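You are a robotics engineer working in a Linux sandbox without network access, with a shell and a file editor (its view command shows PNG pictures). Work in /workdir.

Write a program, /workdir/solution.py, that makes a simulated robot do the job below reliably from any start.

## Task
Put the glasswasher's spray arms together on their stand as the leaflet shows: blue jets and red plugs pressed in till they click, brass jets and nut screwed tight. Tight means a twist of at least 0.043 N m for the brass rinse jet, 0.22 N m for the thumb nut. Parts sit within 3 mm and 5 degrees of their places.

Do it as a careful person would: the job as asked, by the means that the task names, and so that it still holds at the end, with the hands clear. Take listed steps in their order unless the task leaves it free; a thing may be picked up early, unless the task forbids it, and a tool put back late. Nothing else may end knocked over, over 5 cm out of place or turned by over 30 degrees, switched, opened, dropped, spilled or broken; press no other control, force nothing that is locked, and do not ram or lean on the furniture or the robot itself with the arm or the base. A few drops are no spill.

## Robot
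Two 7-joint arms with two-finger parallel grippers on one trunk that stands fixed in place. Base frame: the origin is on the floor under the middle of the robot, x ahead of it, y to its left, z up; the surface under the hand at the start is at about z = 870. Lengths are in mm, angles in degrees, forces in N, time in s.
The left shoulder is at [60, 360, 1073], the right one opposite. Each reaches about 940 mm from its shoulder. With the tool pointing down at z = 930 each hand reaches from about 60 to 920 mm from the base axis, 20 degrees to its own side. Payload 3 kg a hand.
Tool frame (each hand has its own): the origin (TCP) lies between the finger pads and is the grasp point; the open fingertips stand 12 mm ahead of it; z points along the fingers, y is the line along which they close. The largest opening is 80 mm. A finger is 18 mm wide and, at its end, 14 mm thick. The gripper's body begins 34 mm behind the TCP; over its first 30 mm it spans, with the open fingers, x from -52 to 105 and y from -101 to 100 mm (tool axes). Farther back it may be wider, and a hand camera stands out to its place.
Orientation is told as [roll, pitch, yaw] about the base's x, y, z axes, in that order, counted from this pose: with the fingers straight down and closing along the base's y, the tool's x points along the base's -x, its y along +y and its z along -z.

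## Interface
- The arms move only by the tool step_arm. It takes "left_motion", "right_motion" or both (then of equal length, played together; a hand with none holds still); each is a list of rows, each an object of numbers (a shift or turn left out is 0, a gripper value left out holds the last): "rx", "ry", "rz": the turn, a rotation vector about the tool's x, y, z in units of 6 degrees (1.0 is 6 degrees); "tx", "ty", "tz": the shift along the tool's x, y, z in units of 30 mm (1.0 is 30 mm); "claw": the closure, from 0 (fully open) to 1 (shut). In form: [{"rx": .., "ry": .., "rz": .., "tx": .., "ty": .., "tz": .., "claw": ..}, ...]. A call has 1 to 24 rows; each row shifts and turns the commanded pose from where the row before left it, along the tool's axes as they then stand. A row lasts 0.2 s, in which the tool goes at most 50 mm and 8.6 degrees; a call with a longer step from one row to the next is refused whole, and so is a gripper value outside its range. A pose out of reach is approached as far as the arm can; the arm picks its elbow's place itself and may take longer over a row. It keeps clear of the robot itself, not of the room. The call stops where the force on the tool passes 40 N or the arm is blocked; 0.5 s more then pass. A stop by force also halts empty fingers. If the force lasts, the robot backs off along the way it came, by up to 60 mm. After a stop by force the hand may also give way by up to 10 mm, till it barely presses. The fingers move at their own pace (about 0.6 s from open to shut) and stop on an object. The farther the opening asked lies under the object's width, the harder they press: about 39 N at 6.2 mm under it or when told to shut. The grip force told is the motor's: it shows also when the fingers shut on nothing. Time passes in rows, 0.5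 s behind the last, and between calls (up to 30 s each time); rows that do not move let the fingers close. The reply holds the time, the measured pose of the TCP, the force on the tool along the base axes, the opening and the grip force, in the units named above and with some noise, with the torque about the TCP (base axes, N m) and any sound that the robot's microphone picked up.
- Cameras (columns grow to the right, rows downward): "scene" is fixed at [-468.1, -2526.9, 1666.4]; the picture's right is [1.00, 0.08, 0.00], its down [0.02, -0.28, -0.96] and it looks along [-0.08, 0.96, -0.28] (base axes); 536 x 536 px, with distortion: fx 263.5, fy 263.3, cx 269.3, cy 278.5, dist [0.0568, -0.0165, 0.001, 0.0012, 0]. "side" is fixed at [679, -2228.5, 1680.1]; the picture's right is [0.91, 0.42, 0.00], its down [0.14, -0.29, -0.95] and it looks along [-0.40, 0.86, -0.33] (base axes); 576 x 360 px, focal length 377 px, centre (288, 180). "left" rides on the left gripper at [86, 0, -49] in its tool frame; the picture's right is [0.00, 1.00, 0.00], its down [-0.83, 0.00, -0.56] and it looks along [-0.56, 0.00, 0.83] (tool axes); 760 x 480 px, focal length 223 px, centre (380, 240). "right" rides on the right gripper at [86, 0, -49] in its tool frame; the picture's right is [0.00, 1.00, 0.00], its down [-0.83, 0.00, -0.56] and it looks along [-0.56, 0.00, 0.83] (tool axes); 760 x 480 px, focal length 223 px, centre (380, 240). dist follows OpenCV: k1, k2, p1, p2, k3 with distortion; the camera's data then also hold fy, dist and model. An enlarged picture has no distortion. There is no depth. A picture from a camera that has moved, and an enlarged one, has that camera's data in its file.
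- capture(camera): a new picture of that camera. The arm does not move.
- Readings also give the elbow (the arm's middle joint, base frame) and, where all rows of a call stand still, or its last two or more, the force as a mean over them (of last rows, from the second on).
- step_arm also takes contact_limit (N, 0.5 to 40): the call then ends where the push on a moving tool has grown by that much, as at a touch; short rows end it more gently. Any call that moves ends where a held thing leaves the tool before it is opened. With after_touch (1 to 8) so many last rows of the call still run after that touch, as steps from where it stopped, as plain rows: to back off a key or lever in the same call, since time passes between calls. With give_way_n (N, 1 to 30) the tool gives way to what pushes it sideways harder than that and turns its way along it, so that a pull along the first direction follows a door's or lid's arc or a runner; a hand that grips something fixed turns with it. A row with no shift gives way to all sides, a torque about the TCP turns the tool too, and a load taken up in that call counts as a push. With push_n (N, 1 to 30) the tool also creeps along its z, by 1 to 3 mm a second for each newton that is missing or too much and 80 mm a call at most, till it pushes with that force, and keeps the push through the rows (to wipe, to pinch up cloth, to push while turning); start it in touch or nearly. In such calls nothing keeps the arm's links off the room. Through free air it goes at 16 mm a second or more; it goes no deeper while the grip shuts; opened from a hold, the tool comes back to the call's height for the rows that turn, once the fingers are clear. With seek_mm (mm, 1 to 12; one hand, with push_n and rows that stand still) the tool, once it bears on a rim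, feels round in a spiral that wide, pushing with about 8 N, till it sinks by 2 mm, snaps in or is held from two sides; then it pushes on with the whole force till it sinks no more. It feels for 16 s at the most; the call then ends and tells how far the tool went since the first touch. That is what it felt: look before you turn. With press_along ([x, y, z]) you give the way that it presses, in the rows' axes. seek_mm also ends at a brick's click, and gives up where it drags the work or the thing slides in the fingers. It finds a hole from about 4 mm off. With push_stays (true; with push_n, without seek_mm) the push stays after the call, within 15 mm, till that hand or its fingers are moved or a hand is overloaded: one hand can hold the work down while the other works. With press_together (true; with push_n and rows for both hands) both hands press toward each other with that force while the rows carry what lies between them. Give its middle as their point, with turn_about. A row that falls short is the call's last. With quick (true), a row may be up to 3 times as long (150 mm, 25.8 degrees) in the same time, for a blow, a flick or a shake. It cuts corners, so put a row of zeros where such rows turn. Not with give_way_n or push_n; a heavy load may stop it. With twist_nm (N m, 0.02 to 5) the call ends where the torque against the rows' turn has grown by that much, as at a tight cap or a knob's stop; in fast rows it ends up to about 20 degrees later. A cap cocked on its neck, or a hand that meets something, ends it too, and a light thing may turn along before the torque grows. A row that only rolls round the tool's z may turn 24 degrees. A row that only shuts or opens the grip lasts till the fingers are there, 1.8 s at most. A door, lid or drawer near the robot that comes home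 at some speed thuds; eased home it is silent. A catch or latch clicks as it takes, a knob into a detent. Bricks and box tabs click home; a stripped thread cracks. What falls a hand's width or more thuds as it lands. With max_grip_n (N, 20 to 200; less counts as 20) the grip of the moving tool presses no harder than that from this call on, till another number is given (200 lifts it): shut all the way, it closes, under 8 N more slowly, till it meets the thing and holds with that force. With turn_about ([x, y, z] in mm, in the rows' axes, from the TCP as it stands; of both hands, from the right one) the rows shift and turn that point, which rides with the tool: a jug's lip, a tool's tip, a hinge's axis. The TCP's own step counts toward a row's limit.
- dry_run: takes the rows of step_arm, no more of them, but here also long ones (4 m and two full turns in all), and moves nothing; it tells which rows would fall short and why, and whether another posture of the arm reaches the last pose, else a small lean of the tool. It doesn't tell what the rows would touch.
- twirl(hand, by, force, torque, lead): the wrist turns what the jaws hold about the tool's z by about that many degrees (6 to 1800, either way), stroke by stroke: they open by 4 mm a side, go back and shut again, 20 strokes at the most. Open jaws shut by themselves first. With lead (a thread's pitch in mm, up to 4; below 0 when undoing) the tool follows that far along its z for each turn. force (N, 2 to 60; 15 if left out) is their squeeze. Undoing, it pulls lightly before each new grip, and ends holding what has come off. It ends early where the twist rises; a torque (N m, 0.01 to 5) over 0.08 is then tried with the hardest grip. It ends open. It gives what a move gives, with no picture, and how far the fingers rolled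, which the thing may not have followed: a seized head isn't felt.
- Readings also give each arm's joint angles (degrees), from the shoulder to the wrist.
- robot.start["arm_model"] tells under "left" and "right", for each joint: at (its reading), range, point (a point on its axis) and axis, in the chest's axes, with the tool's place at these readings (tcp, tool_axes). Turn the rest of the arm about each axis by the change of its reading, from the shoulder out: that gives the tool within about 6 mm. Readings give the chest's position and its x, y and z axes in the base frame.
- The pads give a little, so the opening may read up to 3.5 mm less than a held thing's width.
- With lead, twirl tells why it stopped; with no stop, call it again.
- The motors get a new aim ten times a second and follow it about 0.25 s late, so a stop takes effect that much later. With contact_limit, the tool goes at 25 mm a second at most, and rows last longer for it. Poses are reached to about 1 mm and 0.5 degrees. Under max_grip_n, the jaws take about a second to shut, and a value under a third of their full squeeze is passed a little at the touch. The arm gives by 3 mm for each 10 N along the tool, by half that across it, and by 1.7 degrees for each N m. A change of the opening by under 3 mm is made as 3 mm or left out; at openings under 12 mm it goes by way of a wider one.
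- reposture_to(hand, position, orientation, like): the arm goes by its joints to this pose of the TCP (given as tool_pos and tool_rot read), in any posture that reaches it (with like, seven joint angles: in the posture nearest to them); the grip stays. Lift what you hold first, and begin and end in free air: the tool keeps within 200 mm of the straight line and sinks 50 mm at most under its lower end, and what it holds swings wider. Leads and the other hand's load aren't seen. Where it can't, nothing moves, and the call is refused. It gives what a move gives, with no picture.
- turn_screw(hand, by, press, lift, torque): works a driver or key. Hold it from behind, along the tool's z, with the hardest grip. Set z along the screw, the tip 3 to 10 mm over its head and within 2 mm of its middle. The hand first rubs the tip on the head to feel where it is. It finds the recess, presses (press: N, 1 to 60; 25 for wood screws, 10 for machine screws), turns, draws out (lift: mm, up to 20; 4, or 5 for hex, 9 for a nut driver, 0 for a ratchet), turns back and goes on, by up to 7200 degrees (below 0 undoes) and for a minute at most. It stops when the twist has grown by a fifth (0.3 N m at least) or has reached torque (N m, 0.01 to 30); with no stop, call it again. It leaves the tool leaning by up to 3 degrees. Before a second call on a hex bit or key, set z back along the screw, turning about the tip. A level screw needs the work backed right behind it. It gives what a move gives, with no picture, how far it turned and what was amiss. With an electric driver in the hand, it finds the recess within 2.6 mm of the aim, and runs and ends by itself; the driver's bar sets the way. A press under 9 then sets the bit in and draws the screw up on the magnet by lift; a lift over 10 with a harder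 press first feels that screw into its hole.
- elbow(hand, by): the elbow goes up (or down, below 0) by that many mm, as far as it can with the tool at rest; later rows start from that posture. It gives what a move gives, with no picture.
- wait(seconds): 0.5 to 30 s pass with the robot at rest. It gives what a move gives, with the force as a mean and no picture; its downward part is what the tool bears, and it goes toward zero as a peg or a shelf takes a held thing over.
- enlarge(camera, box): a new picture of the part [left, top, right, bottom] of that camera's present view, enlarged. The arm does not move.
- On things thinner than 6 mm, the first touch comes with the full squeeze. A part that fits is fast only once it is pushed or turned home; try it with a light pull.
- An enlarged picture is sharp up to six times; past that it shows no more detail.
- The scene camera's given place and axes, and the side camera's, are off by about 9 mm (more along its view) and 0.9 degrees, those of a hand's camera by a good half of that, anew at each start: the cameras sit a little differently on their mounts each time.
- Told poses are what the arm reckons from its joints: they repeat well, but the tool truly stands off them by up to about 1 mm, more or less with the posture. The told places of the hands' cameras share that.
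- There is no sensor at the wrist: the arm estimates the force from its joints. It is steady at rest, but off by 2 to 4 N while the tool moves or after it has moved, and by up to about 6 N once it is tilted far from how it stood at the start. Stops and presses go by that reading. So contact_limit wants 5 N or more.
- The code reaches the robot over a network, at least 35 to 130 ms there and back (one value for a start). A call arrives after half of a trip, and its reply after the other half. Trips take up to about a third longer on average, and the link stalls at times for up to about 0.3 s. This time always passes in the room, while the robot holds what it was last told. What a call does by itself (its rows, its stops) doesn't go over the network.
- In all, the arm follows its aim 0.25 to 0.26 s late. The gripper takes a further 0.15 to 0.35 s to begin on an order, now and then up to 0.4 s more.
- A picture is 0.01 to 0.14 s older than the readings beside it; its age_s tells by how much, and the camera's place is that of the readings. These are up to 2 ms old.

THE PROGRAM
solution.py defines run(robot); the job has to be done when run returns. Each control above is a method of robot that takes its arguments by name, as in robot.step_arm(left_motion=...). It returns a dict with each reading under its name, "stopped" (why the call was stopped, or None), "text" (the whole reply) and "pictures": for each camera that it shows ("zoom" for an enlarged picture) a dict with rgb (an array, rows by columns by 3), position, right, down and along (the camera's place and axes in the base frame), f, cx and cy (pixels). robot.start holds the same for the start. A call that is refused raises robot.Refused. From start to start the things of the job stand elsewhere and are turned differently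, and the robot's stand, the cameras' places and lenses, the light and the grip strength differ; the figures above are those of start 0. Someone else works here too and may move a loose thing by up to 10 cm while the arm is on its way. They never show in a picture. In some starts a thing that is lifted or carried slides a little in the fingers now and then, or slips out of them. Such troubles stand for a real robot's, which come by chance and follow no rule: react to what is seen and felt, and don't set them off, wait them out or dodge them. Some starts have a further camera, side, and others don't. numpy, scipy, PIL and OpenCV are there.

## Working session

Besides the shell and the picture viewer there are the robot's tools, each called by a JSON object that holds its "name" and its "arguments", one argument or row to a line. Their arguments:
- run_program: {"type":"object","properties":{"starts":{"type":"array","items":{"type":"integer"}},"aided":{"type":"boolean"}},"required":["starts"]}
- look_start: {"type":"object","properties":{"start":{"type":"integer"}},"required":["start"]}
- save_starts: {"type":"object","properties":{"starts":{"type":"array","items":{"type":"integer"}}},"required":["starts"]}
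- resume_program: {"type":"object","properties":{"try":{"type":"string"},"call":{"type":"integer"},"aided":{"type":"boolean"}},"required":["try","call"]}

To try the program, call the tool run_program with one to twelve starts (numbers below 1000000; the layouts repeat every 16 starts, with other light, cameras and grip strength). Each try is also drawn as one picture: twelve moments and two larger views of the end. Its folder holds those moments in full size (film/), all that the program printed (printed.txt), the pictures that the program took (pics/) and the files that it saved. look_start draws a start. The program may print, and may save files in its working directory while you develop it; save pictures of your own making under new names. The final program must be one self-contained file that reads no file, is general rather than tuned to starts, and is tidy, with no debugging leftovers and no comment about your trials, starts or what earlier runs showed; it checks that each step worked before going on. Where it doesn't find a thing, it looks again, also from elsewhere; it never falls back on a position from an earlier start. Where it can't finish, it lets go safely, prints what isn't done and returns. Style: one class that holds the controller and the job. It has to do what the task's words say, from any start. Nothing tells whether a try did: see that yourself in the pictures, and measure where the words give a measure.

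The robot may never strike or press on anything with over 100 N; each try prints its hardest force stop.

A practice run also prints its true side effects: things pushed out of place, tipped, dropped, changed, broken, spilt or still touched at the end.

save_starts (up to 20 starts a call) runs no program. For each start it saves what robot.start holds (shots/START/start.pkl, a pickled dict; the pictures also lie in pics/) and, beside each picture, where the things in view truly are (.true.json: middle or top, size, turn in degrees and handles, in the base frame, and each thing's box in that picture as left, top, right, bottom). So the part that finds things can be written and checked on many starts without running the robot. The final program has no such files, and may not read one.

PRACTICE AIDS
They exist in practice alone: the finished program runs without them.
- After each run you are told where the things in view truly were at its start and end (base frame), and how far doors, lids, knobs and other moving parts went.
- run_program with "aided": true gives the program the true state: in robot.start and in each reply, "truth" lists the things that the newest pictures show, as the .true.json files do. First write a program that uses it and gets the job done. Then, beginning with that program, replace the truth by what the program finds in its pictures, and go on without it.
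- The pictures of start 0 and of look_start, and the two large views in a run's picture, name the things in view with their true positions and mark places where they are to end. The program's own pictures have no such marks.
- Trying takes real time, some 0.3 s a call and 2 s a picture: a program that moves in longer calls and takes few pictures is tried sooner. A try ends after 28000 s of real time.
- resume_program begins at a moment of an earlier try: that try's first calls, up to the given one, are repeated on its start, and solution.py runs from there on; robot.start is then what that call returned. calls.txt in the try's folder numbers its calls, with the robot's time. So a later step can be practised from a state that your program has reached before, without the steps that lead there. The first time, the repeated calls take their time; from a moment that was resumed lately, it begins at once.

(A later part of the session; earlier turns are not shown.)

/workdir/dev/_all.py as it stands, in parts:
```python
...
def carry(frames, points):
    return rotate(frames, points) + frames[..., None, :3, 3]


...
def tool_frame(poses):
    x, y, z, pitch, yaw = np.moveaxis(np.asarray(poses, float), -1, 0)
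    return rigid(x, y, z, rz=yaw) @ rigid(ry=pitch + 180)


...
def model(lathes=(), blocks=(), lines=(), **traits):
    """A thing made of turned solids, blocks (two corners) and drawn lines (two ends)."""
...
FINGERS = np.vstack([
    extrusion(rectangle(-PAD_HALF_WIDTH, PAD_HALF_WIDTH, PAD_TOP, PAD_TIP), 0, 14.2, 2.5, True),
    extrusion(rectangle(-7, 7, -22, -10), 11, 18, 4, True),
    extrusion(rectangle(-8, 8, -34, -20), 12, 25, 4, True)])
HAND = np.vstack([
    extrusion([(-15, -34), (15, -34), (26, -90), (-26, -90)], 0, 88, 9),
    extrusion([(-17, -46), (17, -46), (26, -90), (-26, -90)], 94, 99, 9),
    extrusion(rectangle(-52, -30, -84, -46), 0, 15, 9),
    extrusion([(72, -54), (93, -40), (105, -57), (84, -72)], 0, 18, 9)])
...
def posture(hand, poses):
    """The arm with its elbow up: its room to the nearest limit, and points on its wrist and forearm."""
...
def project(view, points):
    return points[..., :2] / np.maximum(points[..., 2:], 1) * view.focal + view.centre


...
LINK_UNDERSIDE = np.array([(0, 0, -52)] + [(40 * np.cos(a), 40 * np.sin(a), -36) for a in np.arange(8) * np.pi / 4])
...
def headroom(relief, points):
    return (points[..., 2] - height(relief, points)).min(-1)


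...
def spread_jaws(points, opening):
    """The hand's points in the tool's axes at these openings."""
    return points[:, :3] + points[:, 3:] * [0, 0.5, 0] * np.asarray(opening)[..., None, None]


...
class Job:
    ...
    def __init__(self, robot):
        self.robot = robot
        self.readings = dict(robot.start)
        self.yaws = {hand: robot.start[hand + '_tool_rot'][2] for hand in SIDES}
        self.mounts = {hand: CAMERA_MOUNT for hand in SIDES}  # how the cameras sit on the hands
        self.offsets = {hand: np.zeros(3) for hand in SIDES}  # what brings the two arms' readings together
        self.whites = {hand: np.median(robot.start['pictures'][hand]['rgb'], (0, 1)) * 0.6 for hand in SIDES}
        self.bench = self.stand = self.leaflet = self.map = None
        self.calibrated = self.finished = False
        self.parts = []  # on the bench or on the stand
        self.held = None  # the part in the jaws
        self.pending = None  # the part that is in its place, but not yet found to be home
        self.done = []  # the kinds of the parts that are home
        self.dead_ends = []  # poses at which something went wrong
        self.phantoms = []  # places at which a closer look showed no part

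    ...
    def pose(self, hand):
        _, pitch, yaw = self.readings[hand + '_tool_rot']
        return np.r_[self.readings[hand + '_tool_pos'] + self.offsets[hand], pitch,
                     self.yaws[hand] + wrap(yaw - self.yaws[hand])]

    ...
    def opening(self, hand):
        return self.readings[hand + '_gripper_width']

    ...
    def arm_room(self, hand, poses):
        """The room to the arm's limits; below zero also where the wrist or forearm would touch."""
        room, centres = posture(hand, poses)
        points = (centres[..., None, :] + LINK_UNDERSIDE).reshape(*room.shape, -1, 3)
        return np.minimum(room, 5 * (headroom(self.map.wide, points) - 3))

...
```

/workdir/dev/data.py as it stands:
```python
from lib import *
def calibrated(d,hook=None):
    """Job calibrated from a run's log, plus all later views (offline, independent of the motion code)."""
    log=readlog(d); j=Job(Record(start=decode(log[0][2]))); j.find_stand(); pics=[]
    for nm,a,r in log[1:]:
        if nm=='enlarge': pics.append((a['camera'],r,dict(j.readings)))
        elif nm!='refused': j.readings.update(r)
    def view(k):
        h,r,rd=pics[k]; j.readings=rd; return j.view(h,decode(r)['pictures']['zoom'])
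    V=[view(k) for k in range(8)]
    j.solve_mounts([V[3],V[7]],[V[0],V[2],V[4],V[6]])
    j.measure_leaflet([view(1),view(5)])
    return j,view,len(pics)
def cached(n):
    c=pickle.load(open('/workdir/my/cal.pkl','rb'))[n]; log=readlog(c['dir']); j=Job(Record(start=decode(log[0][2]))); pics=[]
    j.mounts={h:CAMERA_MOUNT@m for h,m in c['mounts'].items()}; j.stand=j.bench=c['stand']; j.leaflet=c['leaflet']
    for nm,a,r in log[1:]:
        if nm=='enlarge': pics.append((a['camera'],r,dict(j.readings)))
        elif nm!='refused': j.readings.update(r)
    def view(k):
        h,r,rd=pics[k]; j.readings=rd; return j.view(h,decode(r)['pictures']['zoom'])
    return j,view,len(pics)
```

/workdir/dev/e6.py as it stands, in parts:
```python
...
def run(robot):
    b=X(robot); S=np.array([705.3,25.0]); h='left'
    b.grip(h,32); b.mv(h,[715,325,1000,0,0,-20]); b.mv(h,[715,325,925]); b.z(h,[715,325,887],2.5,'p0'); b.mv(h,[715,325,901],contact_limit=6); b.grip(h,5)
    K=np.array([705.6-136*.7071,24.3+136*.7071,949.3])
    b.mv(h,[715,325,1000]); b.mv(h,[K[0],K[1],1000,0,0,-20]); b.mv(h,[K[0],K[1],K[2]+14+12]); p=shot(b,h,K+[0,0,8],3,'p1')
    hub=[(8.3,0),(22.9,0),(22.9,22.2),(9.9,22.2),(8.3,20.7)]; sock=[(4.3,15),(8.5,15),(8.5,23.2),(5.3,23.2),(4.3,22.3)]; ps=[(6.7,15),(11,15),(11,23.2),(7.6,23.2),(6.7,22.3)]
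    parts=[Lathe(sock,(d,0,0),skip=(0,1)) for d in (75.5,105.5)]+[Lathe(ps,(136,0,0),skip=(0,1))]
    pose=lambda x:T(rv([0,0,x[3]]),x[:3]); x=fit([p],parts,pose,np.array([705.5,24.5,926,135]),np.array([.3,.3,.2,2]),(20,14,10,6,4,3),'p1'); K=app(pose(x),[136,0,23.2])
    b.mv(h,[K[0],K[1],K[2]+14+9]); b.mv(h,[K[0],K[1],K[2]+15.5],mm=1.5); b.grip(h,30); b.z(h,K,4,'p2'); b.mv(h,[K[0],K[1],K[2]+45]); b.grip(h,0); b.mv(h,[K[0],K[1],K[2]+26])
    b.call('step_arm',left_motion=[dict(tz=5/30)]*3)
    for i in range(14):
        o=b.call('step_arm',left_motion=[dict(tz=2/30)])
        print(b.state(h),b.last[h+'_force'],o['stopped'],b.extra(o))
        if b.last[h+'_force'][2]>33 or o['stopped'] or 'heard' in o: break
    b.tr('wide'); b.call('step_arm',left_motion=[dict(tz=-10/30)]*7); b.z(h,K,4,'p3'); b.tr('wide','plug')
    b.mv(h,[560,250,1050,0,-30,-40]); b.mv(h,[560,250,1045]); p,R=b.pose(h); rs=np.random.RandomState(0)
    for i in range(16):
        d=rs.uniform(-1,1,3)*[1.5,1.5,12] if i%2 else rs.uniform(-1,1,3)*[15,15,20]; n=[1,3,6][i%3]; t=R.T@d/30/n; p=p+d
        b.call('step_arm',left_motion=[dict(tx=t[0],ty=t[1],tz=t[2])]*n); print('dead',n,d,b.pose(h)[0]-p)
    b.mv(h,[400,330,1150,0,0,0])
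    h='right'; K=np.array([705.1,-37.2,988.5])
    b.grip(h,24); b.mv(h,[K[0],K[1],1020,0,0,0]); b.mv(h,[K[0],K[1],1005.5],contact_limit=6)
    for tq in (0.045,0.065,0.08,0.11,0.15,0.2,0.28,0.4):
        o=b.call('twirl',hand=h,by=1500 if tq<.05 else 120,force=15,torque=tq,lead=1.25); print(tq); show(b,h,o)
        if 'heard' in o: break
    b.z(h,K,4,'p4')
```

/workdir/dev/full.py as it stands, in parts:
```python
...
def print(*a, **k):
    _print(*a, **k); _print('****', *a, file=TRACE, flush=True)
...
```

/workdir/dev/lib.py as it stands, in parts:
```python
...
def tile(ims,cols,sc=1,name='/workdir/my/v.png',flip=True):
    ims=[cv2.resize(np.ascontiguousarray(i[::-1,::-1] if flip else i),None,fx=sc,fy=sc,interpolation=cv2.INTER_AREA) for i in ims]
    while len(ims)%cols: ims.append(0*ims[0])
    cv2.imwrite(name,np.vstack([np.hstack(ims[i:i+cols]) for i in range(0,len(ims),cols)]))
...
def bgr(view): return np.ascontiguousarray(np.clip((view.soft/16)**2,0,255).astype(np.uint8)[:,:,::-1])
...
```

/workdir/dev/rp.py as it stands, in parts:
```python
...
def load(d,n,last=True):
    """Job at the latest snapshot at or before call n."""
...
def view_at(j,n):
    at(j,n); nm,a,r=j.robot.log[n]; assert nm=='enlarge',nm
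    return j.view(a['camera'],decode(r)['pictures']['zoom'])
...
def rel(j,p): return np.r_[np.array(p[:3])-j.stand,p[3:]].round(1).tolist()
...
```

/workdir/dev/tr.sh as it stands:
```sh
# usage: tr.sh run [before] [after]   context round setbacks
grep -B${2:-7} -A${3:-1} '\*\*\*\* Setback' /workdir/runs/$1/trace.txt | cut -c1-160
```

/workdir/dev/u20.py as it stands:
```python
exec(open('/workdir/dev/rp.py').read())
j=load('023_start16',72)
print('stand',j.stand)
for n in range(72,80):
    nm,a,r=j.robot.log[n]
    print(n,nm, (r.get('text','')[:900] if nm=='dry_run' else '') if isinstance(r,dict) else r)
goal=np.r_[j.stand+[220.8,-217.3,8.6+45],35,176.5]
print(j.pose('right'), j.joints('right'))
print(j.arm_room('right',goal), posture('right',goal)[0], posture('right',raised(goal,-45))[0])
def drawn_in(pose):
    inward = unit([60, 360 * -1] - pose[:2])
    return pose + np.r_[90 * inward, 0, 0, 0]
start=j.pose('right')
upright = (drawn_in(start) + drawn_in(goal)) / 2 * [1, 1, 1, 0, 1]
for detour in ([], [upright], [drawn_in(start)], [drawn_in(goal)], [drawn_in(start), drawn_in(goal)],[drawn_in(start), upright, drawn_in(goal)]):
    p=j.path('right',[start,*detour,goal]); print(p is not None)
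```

View /workdir/runs/023_start16/film.png

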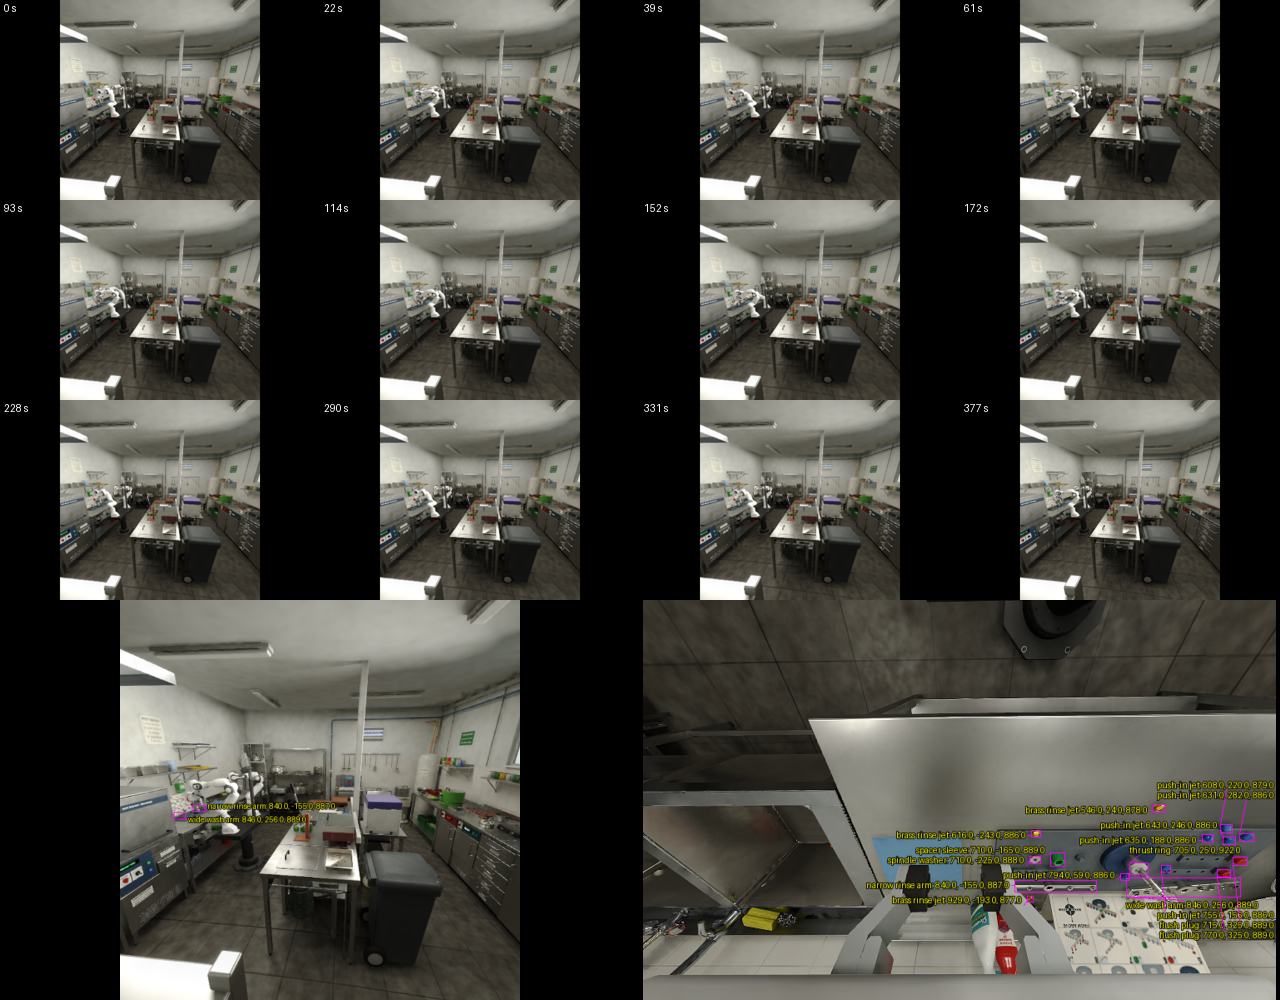

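```bash
cd /workdir && export OMP_NUM_THREADS=1 && cat >> dev/u20.py <<'EOF'
import types
def path_dbg(self, hand, stops):
    poses = [stops[0]]
    for ends in map(np.array, zip(stops, stops[1:])):
        change, axes = ends[1] - ends[0], tool_frame(ends)[:, :3, 2]
        count = 4 * (int(max(norm(change[:2]) / 36, norm(change[3:]) / 7.5)) + 1) + 1
        leg = np.linspace(*ends, count)
        leg[:, :2] += 207 * (tool_frame(leg)[:, :3, 2] - np.linspace(*axes, count))[:, :2]
        poses += list(leg[1:])
    poses = np.array(poses)
    points = [spread_jaws(np.vstack([FINGERS[::3], HAND]), self.opening(hand))]
    links = (posture(hand, poses)[1][:, :, None] + LINK_UNDERSIDE).reshape(len(poses), -1, 3)
    needed = poses[:, 2] - np.minimum(headroom(self.map.wide, carry(tool_frame(poses), np.vstack(points))) - 14,
                                      headroom(self.map.wide, links) - 3)
    needed[[0, -1]] = np.maximum(needed[[0, -1]], poses[[0, -1], 2])
    levels = np.array([needed[max(i - 3, 0):i + 4].max() for i in range(0, len(poses), 4)])
    for _ in range(300):
        levels[1:-1] = np.maximum(levels[1:-1], (levels[:-2] + levels[2:]) / 2)
    poses = np.c_[poses[::4, :2], levels, poses[::4, 3:]]
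    print(np.c_[poses-np.r_[self.stand,0,0], self.arm_room(hand,poses), posture(hand,poses)[0]].round(0)[::2])
np.set_printoptions(suppress=True, linewidth=150)
path_dbg(j,'right',[start,goal])
path_dbg(j,'right',[start,drawn_in(goal),goal])
print(j.leaflet.frame[:3,3]-j.stand, j.leaflet.model.blocks)
EOF
python dev/u20.py | tail -50
```

```text
73 step_arm 
74 dry_run every row is in reach
75 step_arm 
76 dry_run every row is in reach
77 step_arm 
78 enlarge 
79 step_arm 
[547.46  17.79 931.27  36.9  -45.1 ] [34.2, 27.7, -6.4, 102.5, 41.5, 68.6, 51.1]
12.63584167704164 12.63584167704164 9.786965726095673
False
False
False
False
False
False
[[-158.   -7.   54.   37.  -45.   55.   55.]
 [-166.  -40.   66.   37.  -30.   64.   64.]
 [-166.  -77.   78.   37.  -16.   75.   75.]
 [-159. -116.   90.   37.   -1.   86.   86.]
 [-143. -155.  104.   36.   14.   93.   93.]
 [-120. -192.  117.   36.   29.   82.   82.]
 [ -90. -225.  132.   36.   44.   74.   74.]
 [ -54. -252.  147.   36.   58.   68.   68.]
 [ -14. -272.  163.   36.   73.   62.   62.]
 [  29. -285.  179.   36.   88.   55.   55.]
 [  71. -289.  197.   36.  103.   47.   47.]
 [ 112. -286.  215.   36.  117.   37.   37.]
 [ 148. -276.  233.   35.  132.   25.   25.]
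 [ 179. -260.  252.   35.  147.   11.   11.]
 [ 204. -240.  271.   35.  162.   -4.   -4.]
 [ 221. -217.  271.   35.  176.  -14.  -14.]]
[[-158.   -7.   54.   37.  -45.   55.   55.]
 [-172.  -41.   61.   37.  -30.   64.   64.]
 [-178.  -79.   68.   37.  -16.   75.   75.]
 [-177. -120.   76.   37.   -1.   87.   87.]
 [-167. -160.   85.   36.   14.   99.   99.]
 [-149. -198.   95.   36.   29.  111.  111.]
 [-125. -232.  105.   36.   44.  102.  102.]
 [ -95. -260.  117.   36.   58.   94.   94.]
 [ -61. -281.  130.   36.   73.   87.   87.]
 [ -24. -295.  145.   36.   88.   81.   81.]
 [  12. -301.  160.   36.  103.   77.   77.]
 [  47. -299.  177.   36.  117.   75.   75.]
 [  78. -289.  195.   35.  132.   75.   75.]
 [ 103. -275.  214.   35.  147.   70.   70.]
 [ 121. -256.  233.   35.  162.   58.   58.]
 [ 132. -234.  253.   35.  176.   42.   42.]
 [ 191. -223.  267.   35.  176.   16.   16.]]
[194.   0.  -8.] [[[   0.   -158.      0.  ]
  [   3.    420.    312.66]]]
```

```bash
cd /workdir && export OMP_NUM_THREADS=1 && ls runs/023_start16/pics | head -40; cat dev/lib.py; cat dev/sim.py; cat dev/rec.py
```

```text
000_left.json
000_left.png
000_right.json
000_right.png
000_scene.json
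000_scene.png
000_side.json
000_side.png
007_zoom.json
007_zoom.png
008_zoom.json
008_zoom.png
011_zoom.json
011_zoom.png
012_zoom.json
012_zoom.png
019_zoom.json
019_zoom.png
020_zoom.json
020_zoom.png
024_zoom.json
024_zoom.png
025_zoom.json
025_zoom.png
031_zoom.json
031_zoom.png
032_zoom.json
032_zoom.png
034_zoom.json
034_zoom.png
036_zoom.json
036_zoom.png
043_zoom.json
043_zoom.png
044_zoom.json
044_zoom.png
046_zoom.json
046_zoom.png
048_zoom.json
048_zoom.png
import sys,pickle,glob,time,json
sys.path.insert(0,'/workdir/dev')
_src=''.join(open(f).read() for f in sorted(glob.glob('/workdir/src/[a-z]_*.py')))
open('/workdir/dev/_all.py','w').write(_src)
exec(compile(_src,'/workdir/dev/_all.py','exec'))
np.set_printoptions(precision=2, suppress=True, linewidth=170)
def tile(ims,cols,sc=1,name='/workdir/my/v.png',flip=True):
    ims=[cv2.resize(np.ascontiguousarray(i[::-1,::-1] if flip else i),None,fx=sc,fy=sc,interpolation=cv2.INTER_AREA) for i in ims]
    while len(ims)%cols: ims.append(0*ims[0])
    cv2.imwrite(name,np.vstack([np.hstack(ims[i:i+cols]) for i in range(0,len(ims),cols)]))
def dots(im,uv,col=(0,255,255),r=10):
    for a in uv:
        if abs(a).max()<5000: cv2.circle(im,tuple(np.round(a*16).astype(int)),r,col,-1,cv2.LINE_AA,4)
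    return im
def bgr(view): return np.ascontiguousarray(np.clip((view.soft/16)**2,0,255).astype(np.uint8)[:,:,::-1])
def overlay(seen,values,im=None,col=(0,255,255),r=10):
    im=bgr(seen.view) if im is None else im; e=edges_of(seen,values)
    return dots(im,image_edges(seen.view,e,seen.place(values))[0],col,r) if len(e) else im
def readlog(d):
    out=[]
    with open(d+'/log.pkl','rb') as f:
        while True:
            try: out.append(pickle.load(f))
            except EOFError: return out
def decode(r):
    r=dict(r)
    if 'pictures' in r: r['pictures']={c:{**p,'rgb':cv2.imdecode(p['rgb'],1)} for c,p in r['pictures'].items()}
    return r
class EndOfLog(Exception): pass
class Replay:
    class Refused(Exception): pass
    def __init__(s,d): s.log=readlog(d); s.start=decode(s.log[0][2]); s.n=0
    def __getattr__(s,name):
        def call(**k):
            s.n+=1
            if s.n>=len(s.log): raise EndOfLog('end')
            nm,a,r=s.log[s.n]
            if nm=='refused': raise s.Refused(r['text'])
            if nm!=name: raise EndOfLog(f'diverged at {s.n}: {nm} vs {name}')
            return decode(r)
        return call
from data import *
import sys
V='v' in sys.argv
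if V: sys.argv.remove('v')
K={k.name:k for k in LEAFLET_ORDER}
def load(n):
    j,view,N=cached(n)
    j.parts=[Record(kind=K[a],model=K[a],frame=f,score=s,fitted=False,stagings=0) for a,f,s in pickle.load(open(f'/workdir/my/parts{n}.pkl','rb'))]
    if len(j.loose(BRASS_JET))<4: j.parts.append(Record(kind=BRASS_JET,model=BRASS_JET,frame=rigid(*j.stand+[-135,-202,-.5],rz=40)@rigid(ry=90),score=1,fitted=False,stagings=0))
    j.chart(); return j
def rel(j,p): return np.r_[p[:3]-j.stand,p[3:]].round().astype(int).tolist()
def desc(j,P): return str([((middle(p)-j.stand).round().tolist(),round(heading(p.frame[:3,2])),round(tilt(p.frame))) for p in P])
def do(j,g,out,t1,tag=''):
    kind=g.part.kind; held=gripped(g); j.replace(g.part); o=j.placing in g.onwards and j.placing(held,1.2); st=not o; o=o or j.staging(held); fr=tool_frame(o.pose)@held.frame
    gc=g.cost-o.cost-DETOUR*st*(1+g.part.stagings)
    if V: print(tag,kind.name,desc(j,[g.part]),g.hand,rel(j,g.pose),round(g.opening),'hold %.2f'%purchase(g.part,g.pose),'sq' if g.square else 'SKEW','->','STAGE' if st else o.socket,rel(j,o.pose),'cost %.1f %.1f'%(gc,o.cost),'%.1fs'%(time.time()-t1))
    out.append(f"{tag}{kind.name[:2]}{g.hand[0].upper()}{'*' if st else ''}{'' if g.square else '/'}{gc:.0f}+{o.cost:.0f}")
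    if st:
        ax=fr[:3,2]; c=centre_of(changed(held,frame=fr))
        if abs(ax[2])<.7: fr=rigid(c[0],c[1],j.bench[2]-8+kind.radius,rz=heading(ax))@rigid(ry=90)@rigid(z=-(kind.lathes[0].top+kind.lathes[0].bottom)/2)
        j.replace(None,changed(held,frame=fr,stagings=held.stagings+1))
    else:
        j.done.append(kind)
        if kind.arm:
            arm=j.mounted(kind.arm); arm.model=with_insert(arm.model,kind,o.socket); arm.filled.append(o.socket); j.chart()
        else:
            j.replace(None,changed(held,frame=rigid(*j.stand+[0,0,kind.seat],rz=heading(fr[:3,0])),fitted=True,filled=[]))
if __name__=='__main__':
  for n in map(int,sys.argv[1:]):
    j=load(n); t0=time.time(); out=[]
    for kind in LEAFLET_ORDER:
        tries=0
        while kind is WIDE_ARM:
            t1=time.time(); B=j.in_the_way(); g=j.choose_grip(B,[j.staging])
            if g is None:
                if B: out.append('!!blocked '+desc(j,B))
                break
            do(j,g,out,t1,'pre-')
        while j.done.count(kind)<kind.count:
            t1=time.time(); g=j.choose_grip(j.loose(kind),[j.placing,j.staging]); tries+=1
            if g is None or tries>3*kind.count:
                out.append(f'\n   !!{kind.name} {"none" if g is None else "loop"} '+desc(j,j.loose(kind))+'\n')
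                for p in j.loose(kind): j.replace(p)
                if kind in ARMS: j.parts.append(Record(kind=kind,model=kind,frame=rigid(*j.stand+[0,0,kind.seat],rz=90),fitted=True,filled=[]))
                j.done+=[kind]*(kind.count-j.done.count(kind)); j.chart(); break
            do(j,g,out,t1)
    print(n,j.stand.round()[:2],f'{time.time()-t0:.0f}s',' '.join(out),flush=True)


import pickle, time, traceback
np.set_printoptions(precision=2, suppress=True, linewidth=170)
class Recorder:
    def __init__(s, robot):
        s.r = robot; s.start = robot.start; s.Refused = robot.Refused; s.f = open('log.pkl', 'wb'); s.n = 0; s.put('start', {}, robot.start)
    def put(s, name, args, reply):
        r = {k: v for k, v in reply.items() if k != 'pictures'}
        if name in ('start', 'enlarge', 'capture'):
            r['pictures'] = {c: {**p, 'rgb': cv2.imencode('.png', p['rgb'], [cv2.IMWRITE_PNG_COMPRESSION, 1])[1]} for c, p in reply['pictures'].items() if c in ('left', 'right', 'zoom')}
        pickle.dump((name, args, r), s.f); s.f.flush()
    def __getattr__(s, name):
        def call(**k):
            s.n += 1
            try: o = getattr(s.r, name)(**k)
            except s.Refused as e:
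                s.put('refused', k, {'text': str(e)}); raise
            s.put(name, k, o); return o
        return call
```

```bash
cd /workdir && export OMP_NUM_THREADS=1 && cat > dev/u21.py <<'EOF'
exec(open('/workdir/dev/rp.py').read())
j=load('023_start16',72)
ims=[]
for n in range(1,40):
    nm,a,r=j.robot.log[n]
    if nm=='enlarge' and a['camera']=='right':
        v=view_at(j,n); im=bgr(v)
        p=project(v,carry(v.room,np.array([j.stand+[224.7,-218.1,0]])))
        if (p>0).all() and p[0,0]<im.shape[1] and p[0,1]<im.shape[0]:
            cv2.circle(im,tuple(p[0].astype(int)),25,(0,255,255),1); ims.append(im); print(n)
tile(ims[:4],2)
EOF
python dev/u21.py; cat dev/full.py | head -120
```

```text
18
22
37
38
T0 = time.time()
_print = print
TRACE = None
RESUME = None
TWEAK = ''
def print(*a, **k):
    _print(*a, **k); _print('****', *a, file=TRACE, flush=True)
def watch(j):
    def rel(p): return np.r_[np.array(p[:3]) - j.stand, p[3:]].round(1).tolist()
    def say(*a): _print(f"[{j.robot.n} {j.readings['time_s']:.0f}s]", *a, file=TRACE, flush=True)
    def wrap_method(name, before=None, after=None):
        f = getattr(j, name)
        def g(*a, **k):
            if before: before(*a, **k)
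            o = f(*a, **k)
            if after: after(o, *a, **k)
            return o
        setattr(j, name, g)
    D = lambda p: f'{p.kind.name} {rel(middle(p))} t{tilt(p.frame):.0f} h{heading(p.frame[:3, 2 * (p.kind not in ARMS)]):.0f} s{p.score:.2f}'
    wrap_method('pick', lambda g: say('PICK', D(g.part), g.hand, rel(g.pose), f'o{g.opening:.0f} c{g.cost:.0f}'), lambda o, g: say('  got', rel(j.pose(g.hand)), f'w{j.held.width:.1f}', j.held.square))
    wrap_method('look_at_loose', None, lambda o, *a: say('  seen', D(o)))
    H = lambda: f'{position(j.held).round(1).tolist()} p{upright_pitch(j.held):.1f} y{np.degrees(j.held.frame[1, 2]):.1f}'
    def held_before(): j._h = H()
    wrap_method('look_at_held', held_before, lambda o: say('  held', j._h, '->', H(), f's{LAST[0]:.2f}'))
    wrap_method('put_in', lambda p: say('IN', p.socket, rel(p.pose), f'lack{p.lack:.1f}'))
    wrap_method('put_down', lambda: say('DOWN'))
    wrap_method('look_at_seat', None, lambda o, h, k, s: say('  seat', rel(o[1][:3, 3]), f't{tilt(o[1]):.1f} h{heading(o[1][:3, 0]):.1f} s{LAST[0]:.2f}'))
    wrap_method('lower', None, lambda o, h, g, *a: say('  lower', f'{o:.1f}', np.round(j.pose(h) - g, 1)[:2].tolist(), j.readings[h + '_force'], 'STOP' if j.readings['stopped'] else ''))
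    wrap_method('measure_gap', None, lambda o: say('  gap', f'{o:.2f} t{tilt(j.pending.frame):.1f} s{LAST[0]:.2f}'))
    wrap_method('press', None, lambda o, *a: say('  press', a[0], o))
    wrap_method('screw', None, lambda o, *a: say('  screw', a[0], o))
    wrap_method('turn_arm', lambda p: say('TURN', p.arm.kind.name, p.hand, rel(p.arc[0]), '->', rel(p.arc[-1])))
    wrap_method('uncover', lambda k: say('UNCOVER', k.name, [D(p) for p in j.loose(k)]))
    wrap_method('in_the_way', None, lambda o: say('in the way', [D(p) for p in o]))
    wrap_method('inspect', None, lambda o: say('  inspect', (j.stand - j.bench).round(1), [f'{heading(j.mounted(k).frame[:3, 0]):.1f}/{tilt(j.mounted(k).frame):.1f}' for k in ARMS if k in j.done], f's{LAST[0]:.2f}'))
    wrap_method('survey', None, lambda o, *a: say('SURVEY', j.stand.round(1), 'missing', [k.name for k in LEAFLET_ORDER if len(j.loose(k)) < j.to_find(k)]))
    wrap_method('unwind', lambda h: say('  unwind', h))
    def cmd(o, name, **k):
        if name == 'twirl': say('  twirl', o.get('fingers rolled'), o.get('strokes'), o['stopped'], o.get('heard', ''))
        elif o.get('heard') and 'snap' not in str(o['heard']) or o.get('stopped') and 'contact_limit' not in k: say('  !!', name, o.get('heard'), o.get('stopped'))
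    wrap_method('command', None, cmd)
    def snap(*a):
        pickle.dump((j.robot.n, {k: v for k, v in vars(j).items() if k in STATE}), SNAPS); SNAPS.flush()
    wrap_method('advance', snap)
STATE = 'yaws offsets mounts whites bench stand leaflet calibrated finished parts held pending done dead_ends phantoms'.split()
LAST = [0]; _refit = refit; _track = track
def track(*a, **k):
    o = _track(*a, **k); LAST[0] = o.score; return o
def refit(*a, **k):
    o = _refit(*a, **k); LAST[0] = o.score; return o
class _P(pickle.Pickler):
    def persistent_id(s, o):
        return next((k.name for k in LEAFLET_ORDER if k is o), None) if isinstance(o, Record) else None
def run(robot):
    global SNAPS, TRACE
    TRACE = open('trace.txt', 'w')
    SNAPS = open('snaps.pkl', 'wb')
    import io
    def dump(o, f):
        if f is SNAPS: _P(f).dump(o)
        else: _dump(o, f)
    _dump = pickle.dump; pickle.dump = dump
    rec = Recorder(robot)
    if RESUME:
        import base64, zlib
        class U(pickle.Unpickler):
            def persistent_load(s, name): return next(k for k in LEAFLET_ORDER if k.name == name)
        start, readings, state = U(io.BytesIO(zlib.decompress(base64.b64decode(RESUME)))).load()
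        for p in start['pictures'].values(): p['rgb'] = np.full((480, 760, 3), 100, np.uint8)
        rec.start = start; j = Job(rec); vars(j).update(state); j.readings.update(readings); j.readings.update(robot.start)
        for p in j.parts:
            if not hasattr(p, 'fast'): p.fast = False
            if p.fitted and p.kind in ARMS:
                p.model = p.kind
                for s in p.filled: p.model = with_insert(p.model, next(k for k in LEAFLET_ORDER if k.arm is p.kind and abs(s) in k.radii), s)
        j.chart(); exec(TWEAK)
    else: j = Job(rec)
    watch(j)
    try: j.run()
    except Exception: traceback.print_exc(file=__import__('sys').stdout)
    print('time', j.readings['time_s'], 'real', round(time.time() - T0), 'calls', j.robot.n)
```

View /workdir/my/v.png

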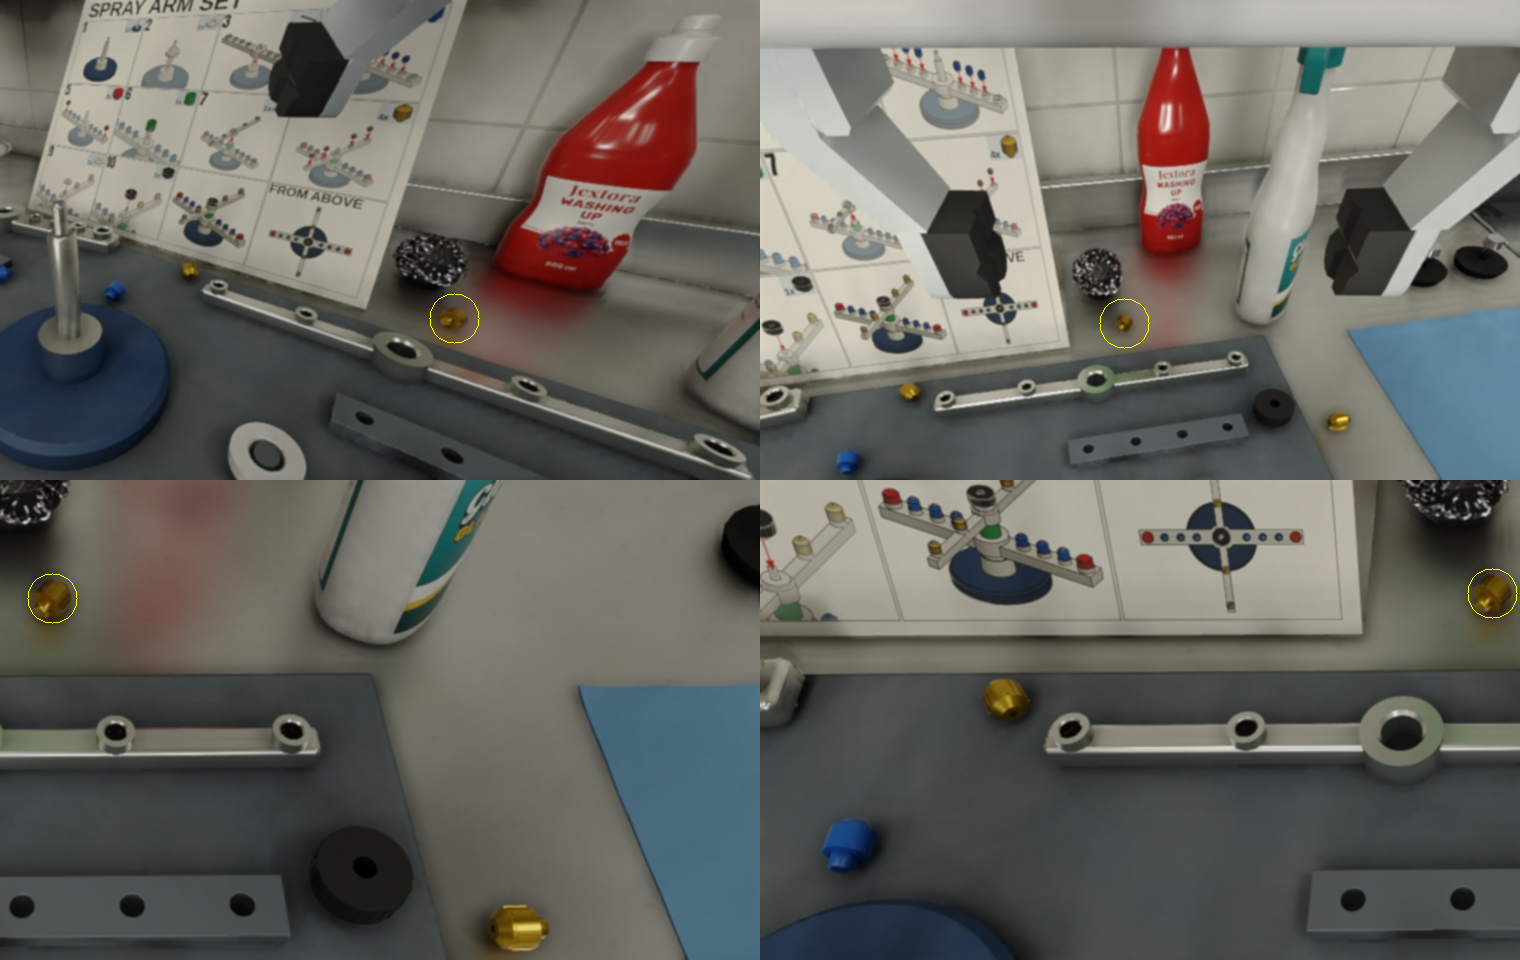

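```bash
cd /workdir && sh dev/tr.sh 023_start17 12 8
```

```text
[493 960s]   lower 0.0 [0.1, 0.0] [-3.8, 2.0, -1.7] 
[495 963s]   got [-153.4, -275.2, 32.3, 45.3, 14.4] w14.9 True
[495 963s] IN -132 [3.8, -138.4, 125.5, -44.6, 59.6] lack0.0
[498 967s]   seat [8.0, -131.7, 111.4] t0.2 h93.5 s0.61
[500 969s]   held [2.5, 0.0, 13.9] p-44.6 y-0.0 -> [2.8, 0.1, 13.9] p-45.0 y-0.4 s0.64
[502 972s]   lower 0.1 [-0.1, 0.3] [-2.5, -1.0, -0.7] 
[508 979s]   seat [3.3, -132.1, 110.7] t0.7 h91.5 s0.68
[508 979s]   gap 9.47 t4.4 s0.58
[510 983s]   lower -0.5 [-0.0, -0.4] [-2.0, -1.0, 0.0] 
[511 1014s]   twirl 300.0 3 the grip shut on nothing thud
[511 1014s]   screw right False
[515 1018s]   seat [1.7, -132.2, 111.2] t0.8 h90.9 s0.65
**** Setback: the brass jet does not show in its place.
[518 1021s]   inspect [0. 0. 0.] ['91.7/0.8', '91.1/0.3'] s0.63
[522 1025s]   seat [1.9, -132.4, 111.0] t0.5 h90.9 s0.61
**** Setback: the brass jet does not show in its place.
[525 1028s]   inspect [0. 0. 0.] ['91.7/0.7', '91.1/0.3'] s0.64
[529 1033s]   seat [1.8, -132.1, 110.9] t0.7 h90.9 s0.63
**** Setback: the brass jet does not show in its place.
[532 1037s]   inspect [0. 0. 0.] ['91.7/0.9', '90.9/0.4'] s0.62
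[538 1040s] SURVEY [655.2 -75.7 877.5] missing []
[538 1040s] PICK brass jet [192.2, -195.8, -0.0] t95 h102 s0.78 right [192.4, -196.8, 8.8, -10.0, 2.1] o30 c18
[542 1078s]   seen brass jet [192.2, -195.8, -0.4] t90 h104 s0.86
[544 1085s]   lower 0.1 [-0.3, -0.2] [0.5, 0.3, -0.7] 
[546 1087s]   got [195.1, -196.4, 34.0, -10.0, 4.2] w19.4 False
[546 1087s] DOWN
[547 1087s]   held [4.3, -4.0, 8.7] p79.9 y57.3 -> [4.2, -4.1, 8.6] p81.8 y56.6 s0.64
--
[564 1119s]   seat [1.7, -132.1, 111.0] t0.1 h91.0 s0.58
[566 1121s]   held [3.0, 0.0, 14.1] p-44.8 y-0.0 -> [3.2, 0.0, 14.1] p-44.7 y-0.1 s0.63
[568 1124s]   lower 0.1 [-0.4, -0.2] [-0.3, -1.7, -0.4] 
[574 1132s]   seat [1.7, -132.5, 111.2] t0.2 h90.9 s0.70
[574 1132s]   gap 3.48 t0.6 s0.82
[576 1136s]   lower -0.4 [0.1, -0.6] [-1.5, 1.0, -0.2] 
[577 1196s]   twirl 960.0 6 None 
[578 1221s]   twirl 126.0 3 the twist at the wrist rose to the torque asked for 
[579 1233s]   twirl 2.0 2 the twist at the wrist rose to the torque asked for 
[579 1233s]   screw right True
[583 1237s]   seat [-1.4, -132.3, 110.0] t0.6 h89.0 s0.54
[583 1237s]   gap 2.21 t1.6 s0.74
**** Setback: the brass jet is not home.
[586 1240s]   inspect [0. 0. 0.] ['91.7/0.9', '90.8/0.3'] s0.64
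[590 1246s]   seat [0.7, -130.8, 119.8] t3.8 h90.3 s0.87
**** Setback: the brass jet does not show in its place.
[593 1250s]   inspect [0. 0. 0.] ['91.6/1.0', '90.7/0.3'] s0.66
[597 1255s]   seat [0.2, -132.3, 111.1] t0.6 h90.4 s0.67
[597 1255s]   gap 0.07 t0.4 s0.82
[599 1258s]   lower 1.0 [0.3, 0.1] [-0.6, -0.7, -0.5] 
[600 1279s]   twirl 2.0 2 the twist at the wrist rose to the torque asked for 
[601 1291s]   twirl 2.0 2 the twist at the wrist rose to the torque asked for 
[601 1291s]   screw right True
[606 1299s]   seat [-0.0, -131.8, 111.2] t0.4 h90.2 s0.73
--
[662 1491s]   gap -0.20 t0.7 s0.78
[662 1491s] UNCOVER brass jet ['brass jet [-4.9, -146.9, 7.6] t90 h-103 s0.69']
[668 1505s]   inspect [0. 0. 0.] ['91.4/0.7', '90.0/0.4'] s0.63
[668 1505s] TURN narrow arm right [0.0, -97.0, 106.7, 0.0, 90.0] -> [-89.1, -38.3, 106.7, -0.0, 23.2]
[674 1515s]   lower -0.3 [-0.1, -0.2] [-1.3, 0.6, 1.5] 
[681 1526s]   inspect [0. 0. 0.] ['91.4/0.5', '25.1/0.2'] s0.68
[681 1526s] TURN wide arm left [-2.9, 121.0, 66.5, 0.0, -88.6] -> [-85.6, 85.6, 66.5, 0.0, -45.0]
[688 1540s]   lower 0.0 [-0.4, -0.0] [-0.9, 0.0, 0.2] 
[697 1556s]   inspect [0. 0. 0.] ['134.5/0.3', '67.5/0.2'] s0.67
[697 1556s] TURN narrow arm left [37.1, 89.6, 106.7, 0.0, -112.5] -> [-68.6, 68.6, 106.7, 0.0, -45.0]
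[704 1570s]   lower -0.3 [0.8, -0.2] [-1.6, 0.5, -0.8] 
[713 1587s]   inspect [0. 0. 0.] ['134.7/0.4', '134.3/0.6'] s0.59
**** Setback: no brass jet was to be reached.
[716 1590s]   inspect [0. 0. 0.] ['134.7/0.8', '134.2/0.5'] s0.60
[716 1590s] in the way ['brass jet [-4.9, -146.9, 7.6] t90 h-103 s0.69']
[716 1590s] PICK brass jet [-4.9, -146.9, 7.6] t90 h-103 s0.69 right [-5.1, -147.4, 16.8, 10.0, 77.1] o25 c16
[720 1600s]   seen brass jet [-5.5, -147.1, 7.6] t90 h-103 s0.78
[722 1606s]   lower 0.1 [-0.4, 0.1] [0.1, -0.3, 0.7] 
[724 1608s]   got [-6.1, -147.3, 41.4, 9.9, 77.1] w14.6 True
[724 1608s] DOWN
[725 1608s]   held [-7.1, 0.0, 8.1] p99.9 y-0.0 -> [-6.9, -0.0, 8.2] p100.1 y0.1 s0.80
```

```bash
cd /workdir && sh dev/tr.sh 023_start18 12 6
```

```text
[126 260s]   lower 0.1 [0.3, 0.6] [0.1, 1.8, -0.9] 
[128 262s]   got [-86.7, 185.8, 40.2, 54.7, 147.8] w14.9 True
[128 262s] IN -75.5 [-2.1, -82.3, 86.2, -35.2, 70.0] lack1.7
[131 267s]   seat [0.3, -75.6, 71.7] t0.1 h90.4 s0.61
[133 268s]   held [1.5, 0.0, 14.7] p-35.2 y-0.0 -> [2.4, -0.2, 13.7] p-36.3 y1.3 s0.62
[135 272s]   lower 0.1 [0.5, -0.1] [-0.3, 1.4, -0.9] 
[141 278s]   seat [0.3, -75.7, 72.0] t0.0 h90.4 s0.67
[141 278s]   gap 1.07 t0.2 s0.81
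[145 284s]   press right True
[149 287s]   seat [-0.1, -75.8, 71.8] t0.1 h90.2 s0.65
[149 287s]   gap -0.14 t0.4 s0.76
[149 287s] PICK blue jet [-27.1, 288.7, 7.7] t90 h-9 s0.74 left [-28.3, 288.9, 15.5, 0.0, -8.7] o25 c13
**** Setback: the blue jet is not where it was.
[160 312s]   inspect [0. 0. 0.] ['90.5/0.5'] s0.59
[168 320s] SURVEY [655.5 -24.9 877.9] missing []
[168 320s] PICK blue jet [-87.7, 314.1, 7.5] t90 h-67 s0.70 left [-84.6, 307.0, 15.3, 50.0, -66.9] o25 c12
[172 354s]   seen blue jet [-87.6, 314.7, 7.6] t90 h-68 s0.88
[174 360s]   lower 0.0 [0.0, 0.4] [1.4, -1.3, 3.8] 
[176 362s]   got [-84.8, 307.9, 39.9, 50.0, -67.4] w14.9 True
--
[291 547s]   gap 1.10 t0.1 s0.79
[295 554s]   press left True
[299 557s]   seat [2.3, 105.8, 71.7] t0.0 h88.8 s0.68
[299 557s]   gap 0.06 t0.3 s0.76
[299 557s] PICK blue jet [36.9, 230.4, 7.5] t90 h34 s0.92 left [38.8, 229.9, 16.8, 10.0, 3.6] o29 c23
[303 563s]   seen blue jet [37.5, 231.1, 7.6] t90 h34 s0.87
[305 570s]   lower 0.0 [-0.3, 0.5] [1.9, -0.1, 2.2] 
[307 572s]   got [36.5, 230.7, 39.7, 10.0, 4.3] w17.5 False
[307 572s] DOWN
[310 572s]   held [2.2, -0.1, 7.1] p-79.8 y1.3 -> [16.9, -0.1, -1.9] p-106.4 y6.8 s0.32
[314 580s]   lower -0.5 [0.2, 0.3] [-4.5, -0.9, 4.6] 
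[316 582s] PICK blue jet [-160.4, 71.9, -0.5] t90 h22 s0.87 right [-153.2, 74.7, 7.6, 45.0, 21.8] o25 c15
**** Setback: the blue jet is not where it was.
[325 599s]   inspect [0. 0. 0.] ['88.9/0.5'] s0.67
[347 660s] SURVEY [655.5 -24.9 877.9] missing []
[347 660s] PICK blue jet [-141.2, 77.3, -0.3] t90 h47 s0.67 right [-142.1, 76.4, 7.5, 0.0, 46.9] o25 c14
[351 684s]   seen blue jet [-141.0, 77.7, -0.4] t90 h46 s0.83
[353 690s]   lower -0.9 [-0.3, -0.7] [1.0, 0.0, -0.5] 
[355 693s]   got [-141.8, 75.9, 31.7, 0.3, 45.9] w15.1 True
--
[484 870s]   lower 0.9 [0.5, -0.2] [-0.3, -0.8, -1.6] 
[487 873s]   seat [0.1, -0.1, 92.3] t0.1 h-0.0 s0.49
[487 873s]   gap -0.01 t0.4 s0.56
[487 873s] PICK brass jet [60.6, -244.4, 19.6] t1 h163 s1.03 right [60.6, -244.4, 24.5, 0.0, 23.9] o25 c2
[491 881s]   seen brass jet [64.9, -245.2, 14.1] t0 h-162 s1.06
[493 887s]   lower -0.2 [0.4, -0.3] [-0.7, -1.0, -0.4] 
[495 889s]   got [65.2, -245.6, 46.2, 0.2, 19.5] w14.9 True
[495 889s] IN -62 [0.9, -62.2, 126.4, 0.2, 40.1] lack0.0
[498 892s]   seat [0.6, -62.5, 111.3] t0.1 h90.0 s0.66
[499 892s]   held [0.2, -0.0, 12.7] p0.2 y0.0 -> [-0.1, 0.0, 12.1] p-0.0 y-1.0 s0.77
[501 896s]   lower 1.2 [0.5, -0.3] [0.2, -1.8, -0.4] 
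[507 901s]   seat [8.7, -61.6, 111.0] t0.2 h98.2 s0.60
**** Setback: the brass jet does not show in its place.
[510 904s]   inspect [0. 0. 0.] ['88.8/0.5', '98.1/0.1'] s0.65
[514 908s]   seat [8.0, -61.8, 111.1] t0.2 h98.1 s0.58
**** Setback: the brass jet does not show in its place.
[517 910s]   inspect [0. 0. 0.] ['88.8/0.4', '98.2/0.1'] s0.65
[521 915s]   seat [8.3, -61.6, 111.3] t0.4 h98.1 s0.74
**** Setback: the brass jet does not show in its place.
[524 919s]   inspect [0. 0. 0.] ['88.9/0.7', '98.2/0.3'] s0.64
[546 976s] SURVEY [655.5 -24.9 877.9] missing []
[546 976s] PICK brass jet [-248.5, -80.7, -0.3] t90 h-20 s0.60 right [-242.5, -83.0, 7.3, 50.0, -20.5] o25 c8
[550 996s]   seen brass jet [-249.1, -80.7, -0.3] t90 h-20 s0.85
[552 1002s]   lower -0.3 [0.9, -0.5] [0.7, -1.6, -2.1] 
[554 1004s]   got [-242.6, -83.5, 32.0, 50.0, -20.6] w15.1 True
```

```bash
cd /workdir && export OMP_NUM_THREADS=1 && cat > dev/u22.py <<'EOF'
exec(open('/workdir/dev/rp.py').read())
run=sys.argv[1]; a0,a1=int(sys.argv[2]),int(sys.argv[3])
j=load(run,a0); ims=[]
for n in range(a0,a1+1):
    nm,a,r=j.robot.log[n]
    if nm=='dry_run': continue
    h=a.get('camera') or a.get('hand') or ('left' if 'left_motion' in a else 'right')
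    print(n,nm,h,r['time_s'],rel(j,r[h+'_tool_pos']),r[h+'_tool_rot'],r[h+'_force'],r[h+'_gripper_width'],r.get('stopped'),r.get('heard'), {k:v for k,v in a.items() if 'motion' not in k and k not in('camera','hand')}, len(a.get(h+'_motion',[])))
    if nm=='enlarge':
        im=bgr(view_at(j,n)); im=np.ascontiguousarray(im[::-1,::-1]); cv2.putText(im,str(n),(5,25),0,0.8,(255,255,255),2); ims.append(im[::-1,::-1])
tile(ims,2 if len(ims)<5 else 3,1 if len(ims)<5 else .7)
EOF
python dev/u22.py 023_start18 495 510
```

```text
495 step_arm right 889.2 [65.0, -245.4, 46.3] [0.1, 0.2, 19.5] [-0.2, -1.2, -1.0] 13.7 None None {} 3
497 step_arm right 892.1 [0.8, -61.9, 145.1] [0.1, 0.1, 39.9] [-0.3, 0.2, -0.3] 13.7 None None {} 11Traceback (most recent call last):
  File "/workdir/dev/u22.py", line 8, in <module>
    print(n,nm,h,r['time_s'],rel(j,r[h+'_tool_pos']),r[h+'_tool_rot'],r[h+'_force'],r[h+'_gripper_width'],r.get('stopped'),r.get('heard'), {k:v for k,v in a.items() if 'motion' not in k and k not in('camera','hand')}, len(a.get(h+'_motion',[])))
                 ~^^^^^^^^^^
KeyError: 'time_s'
```

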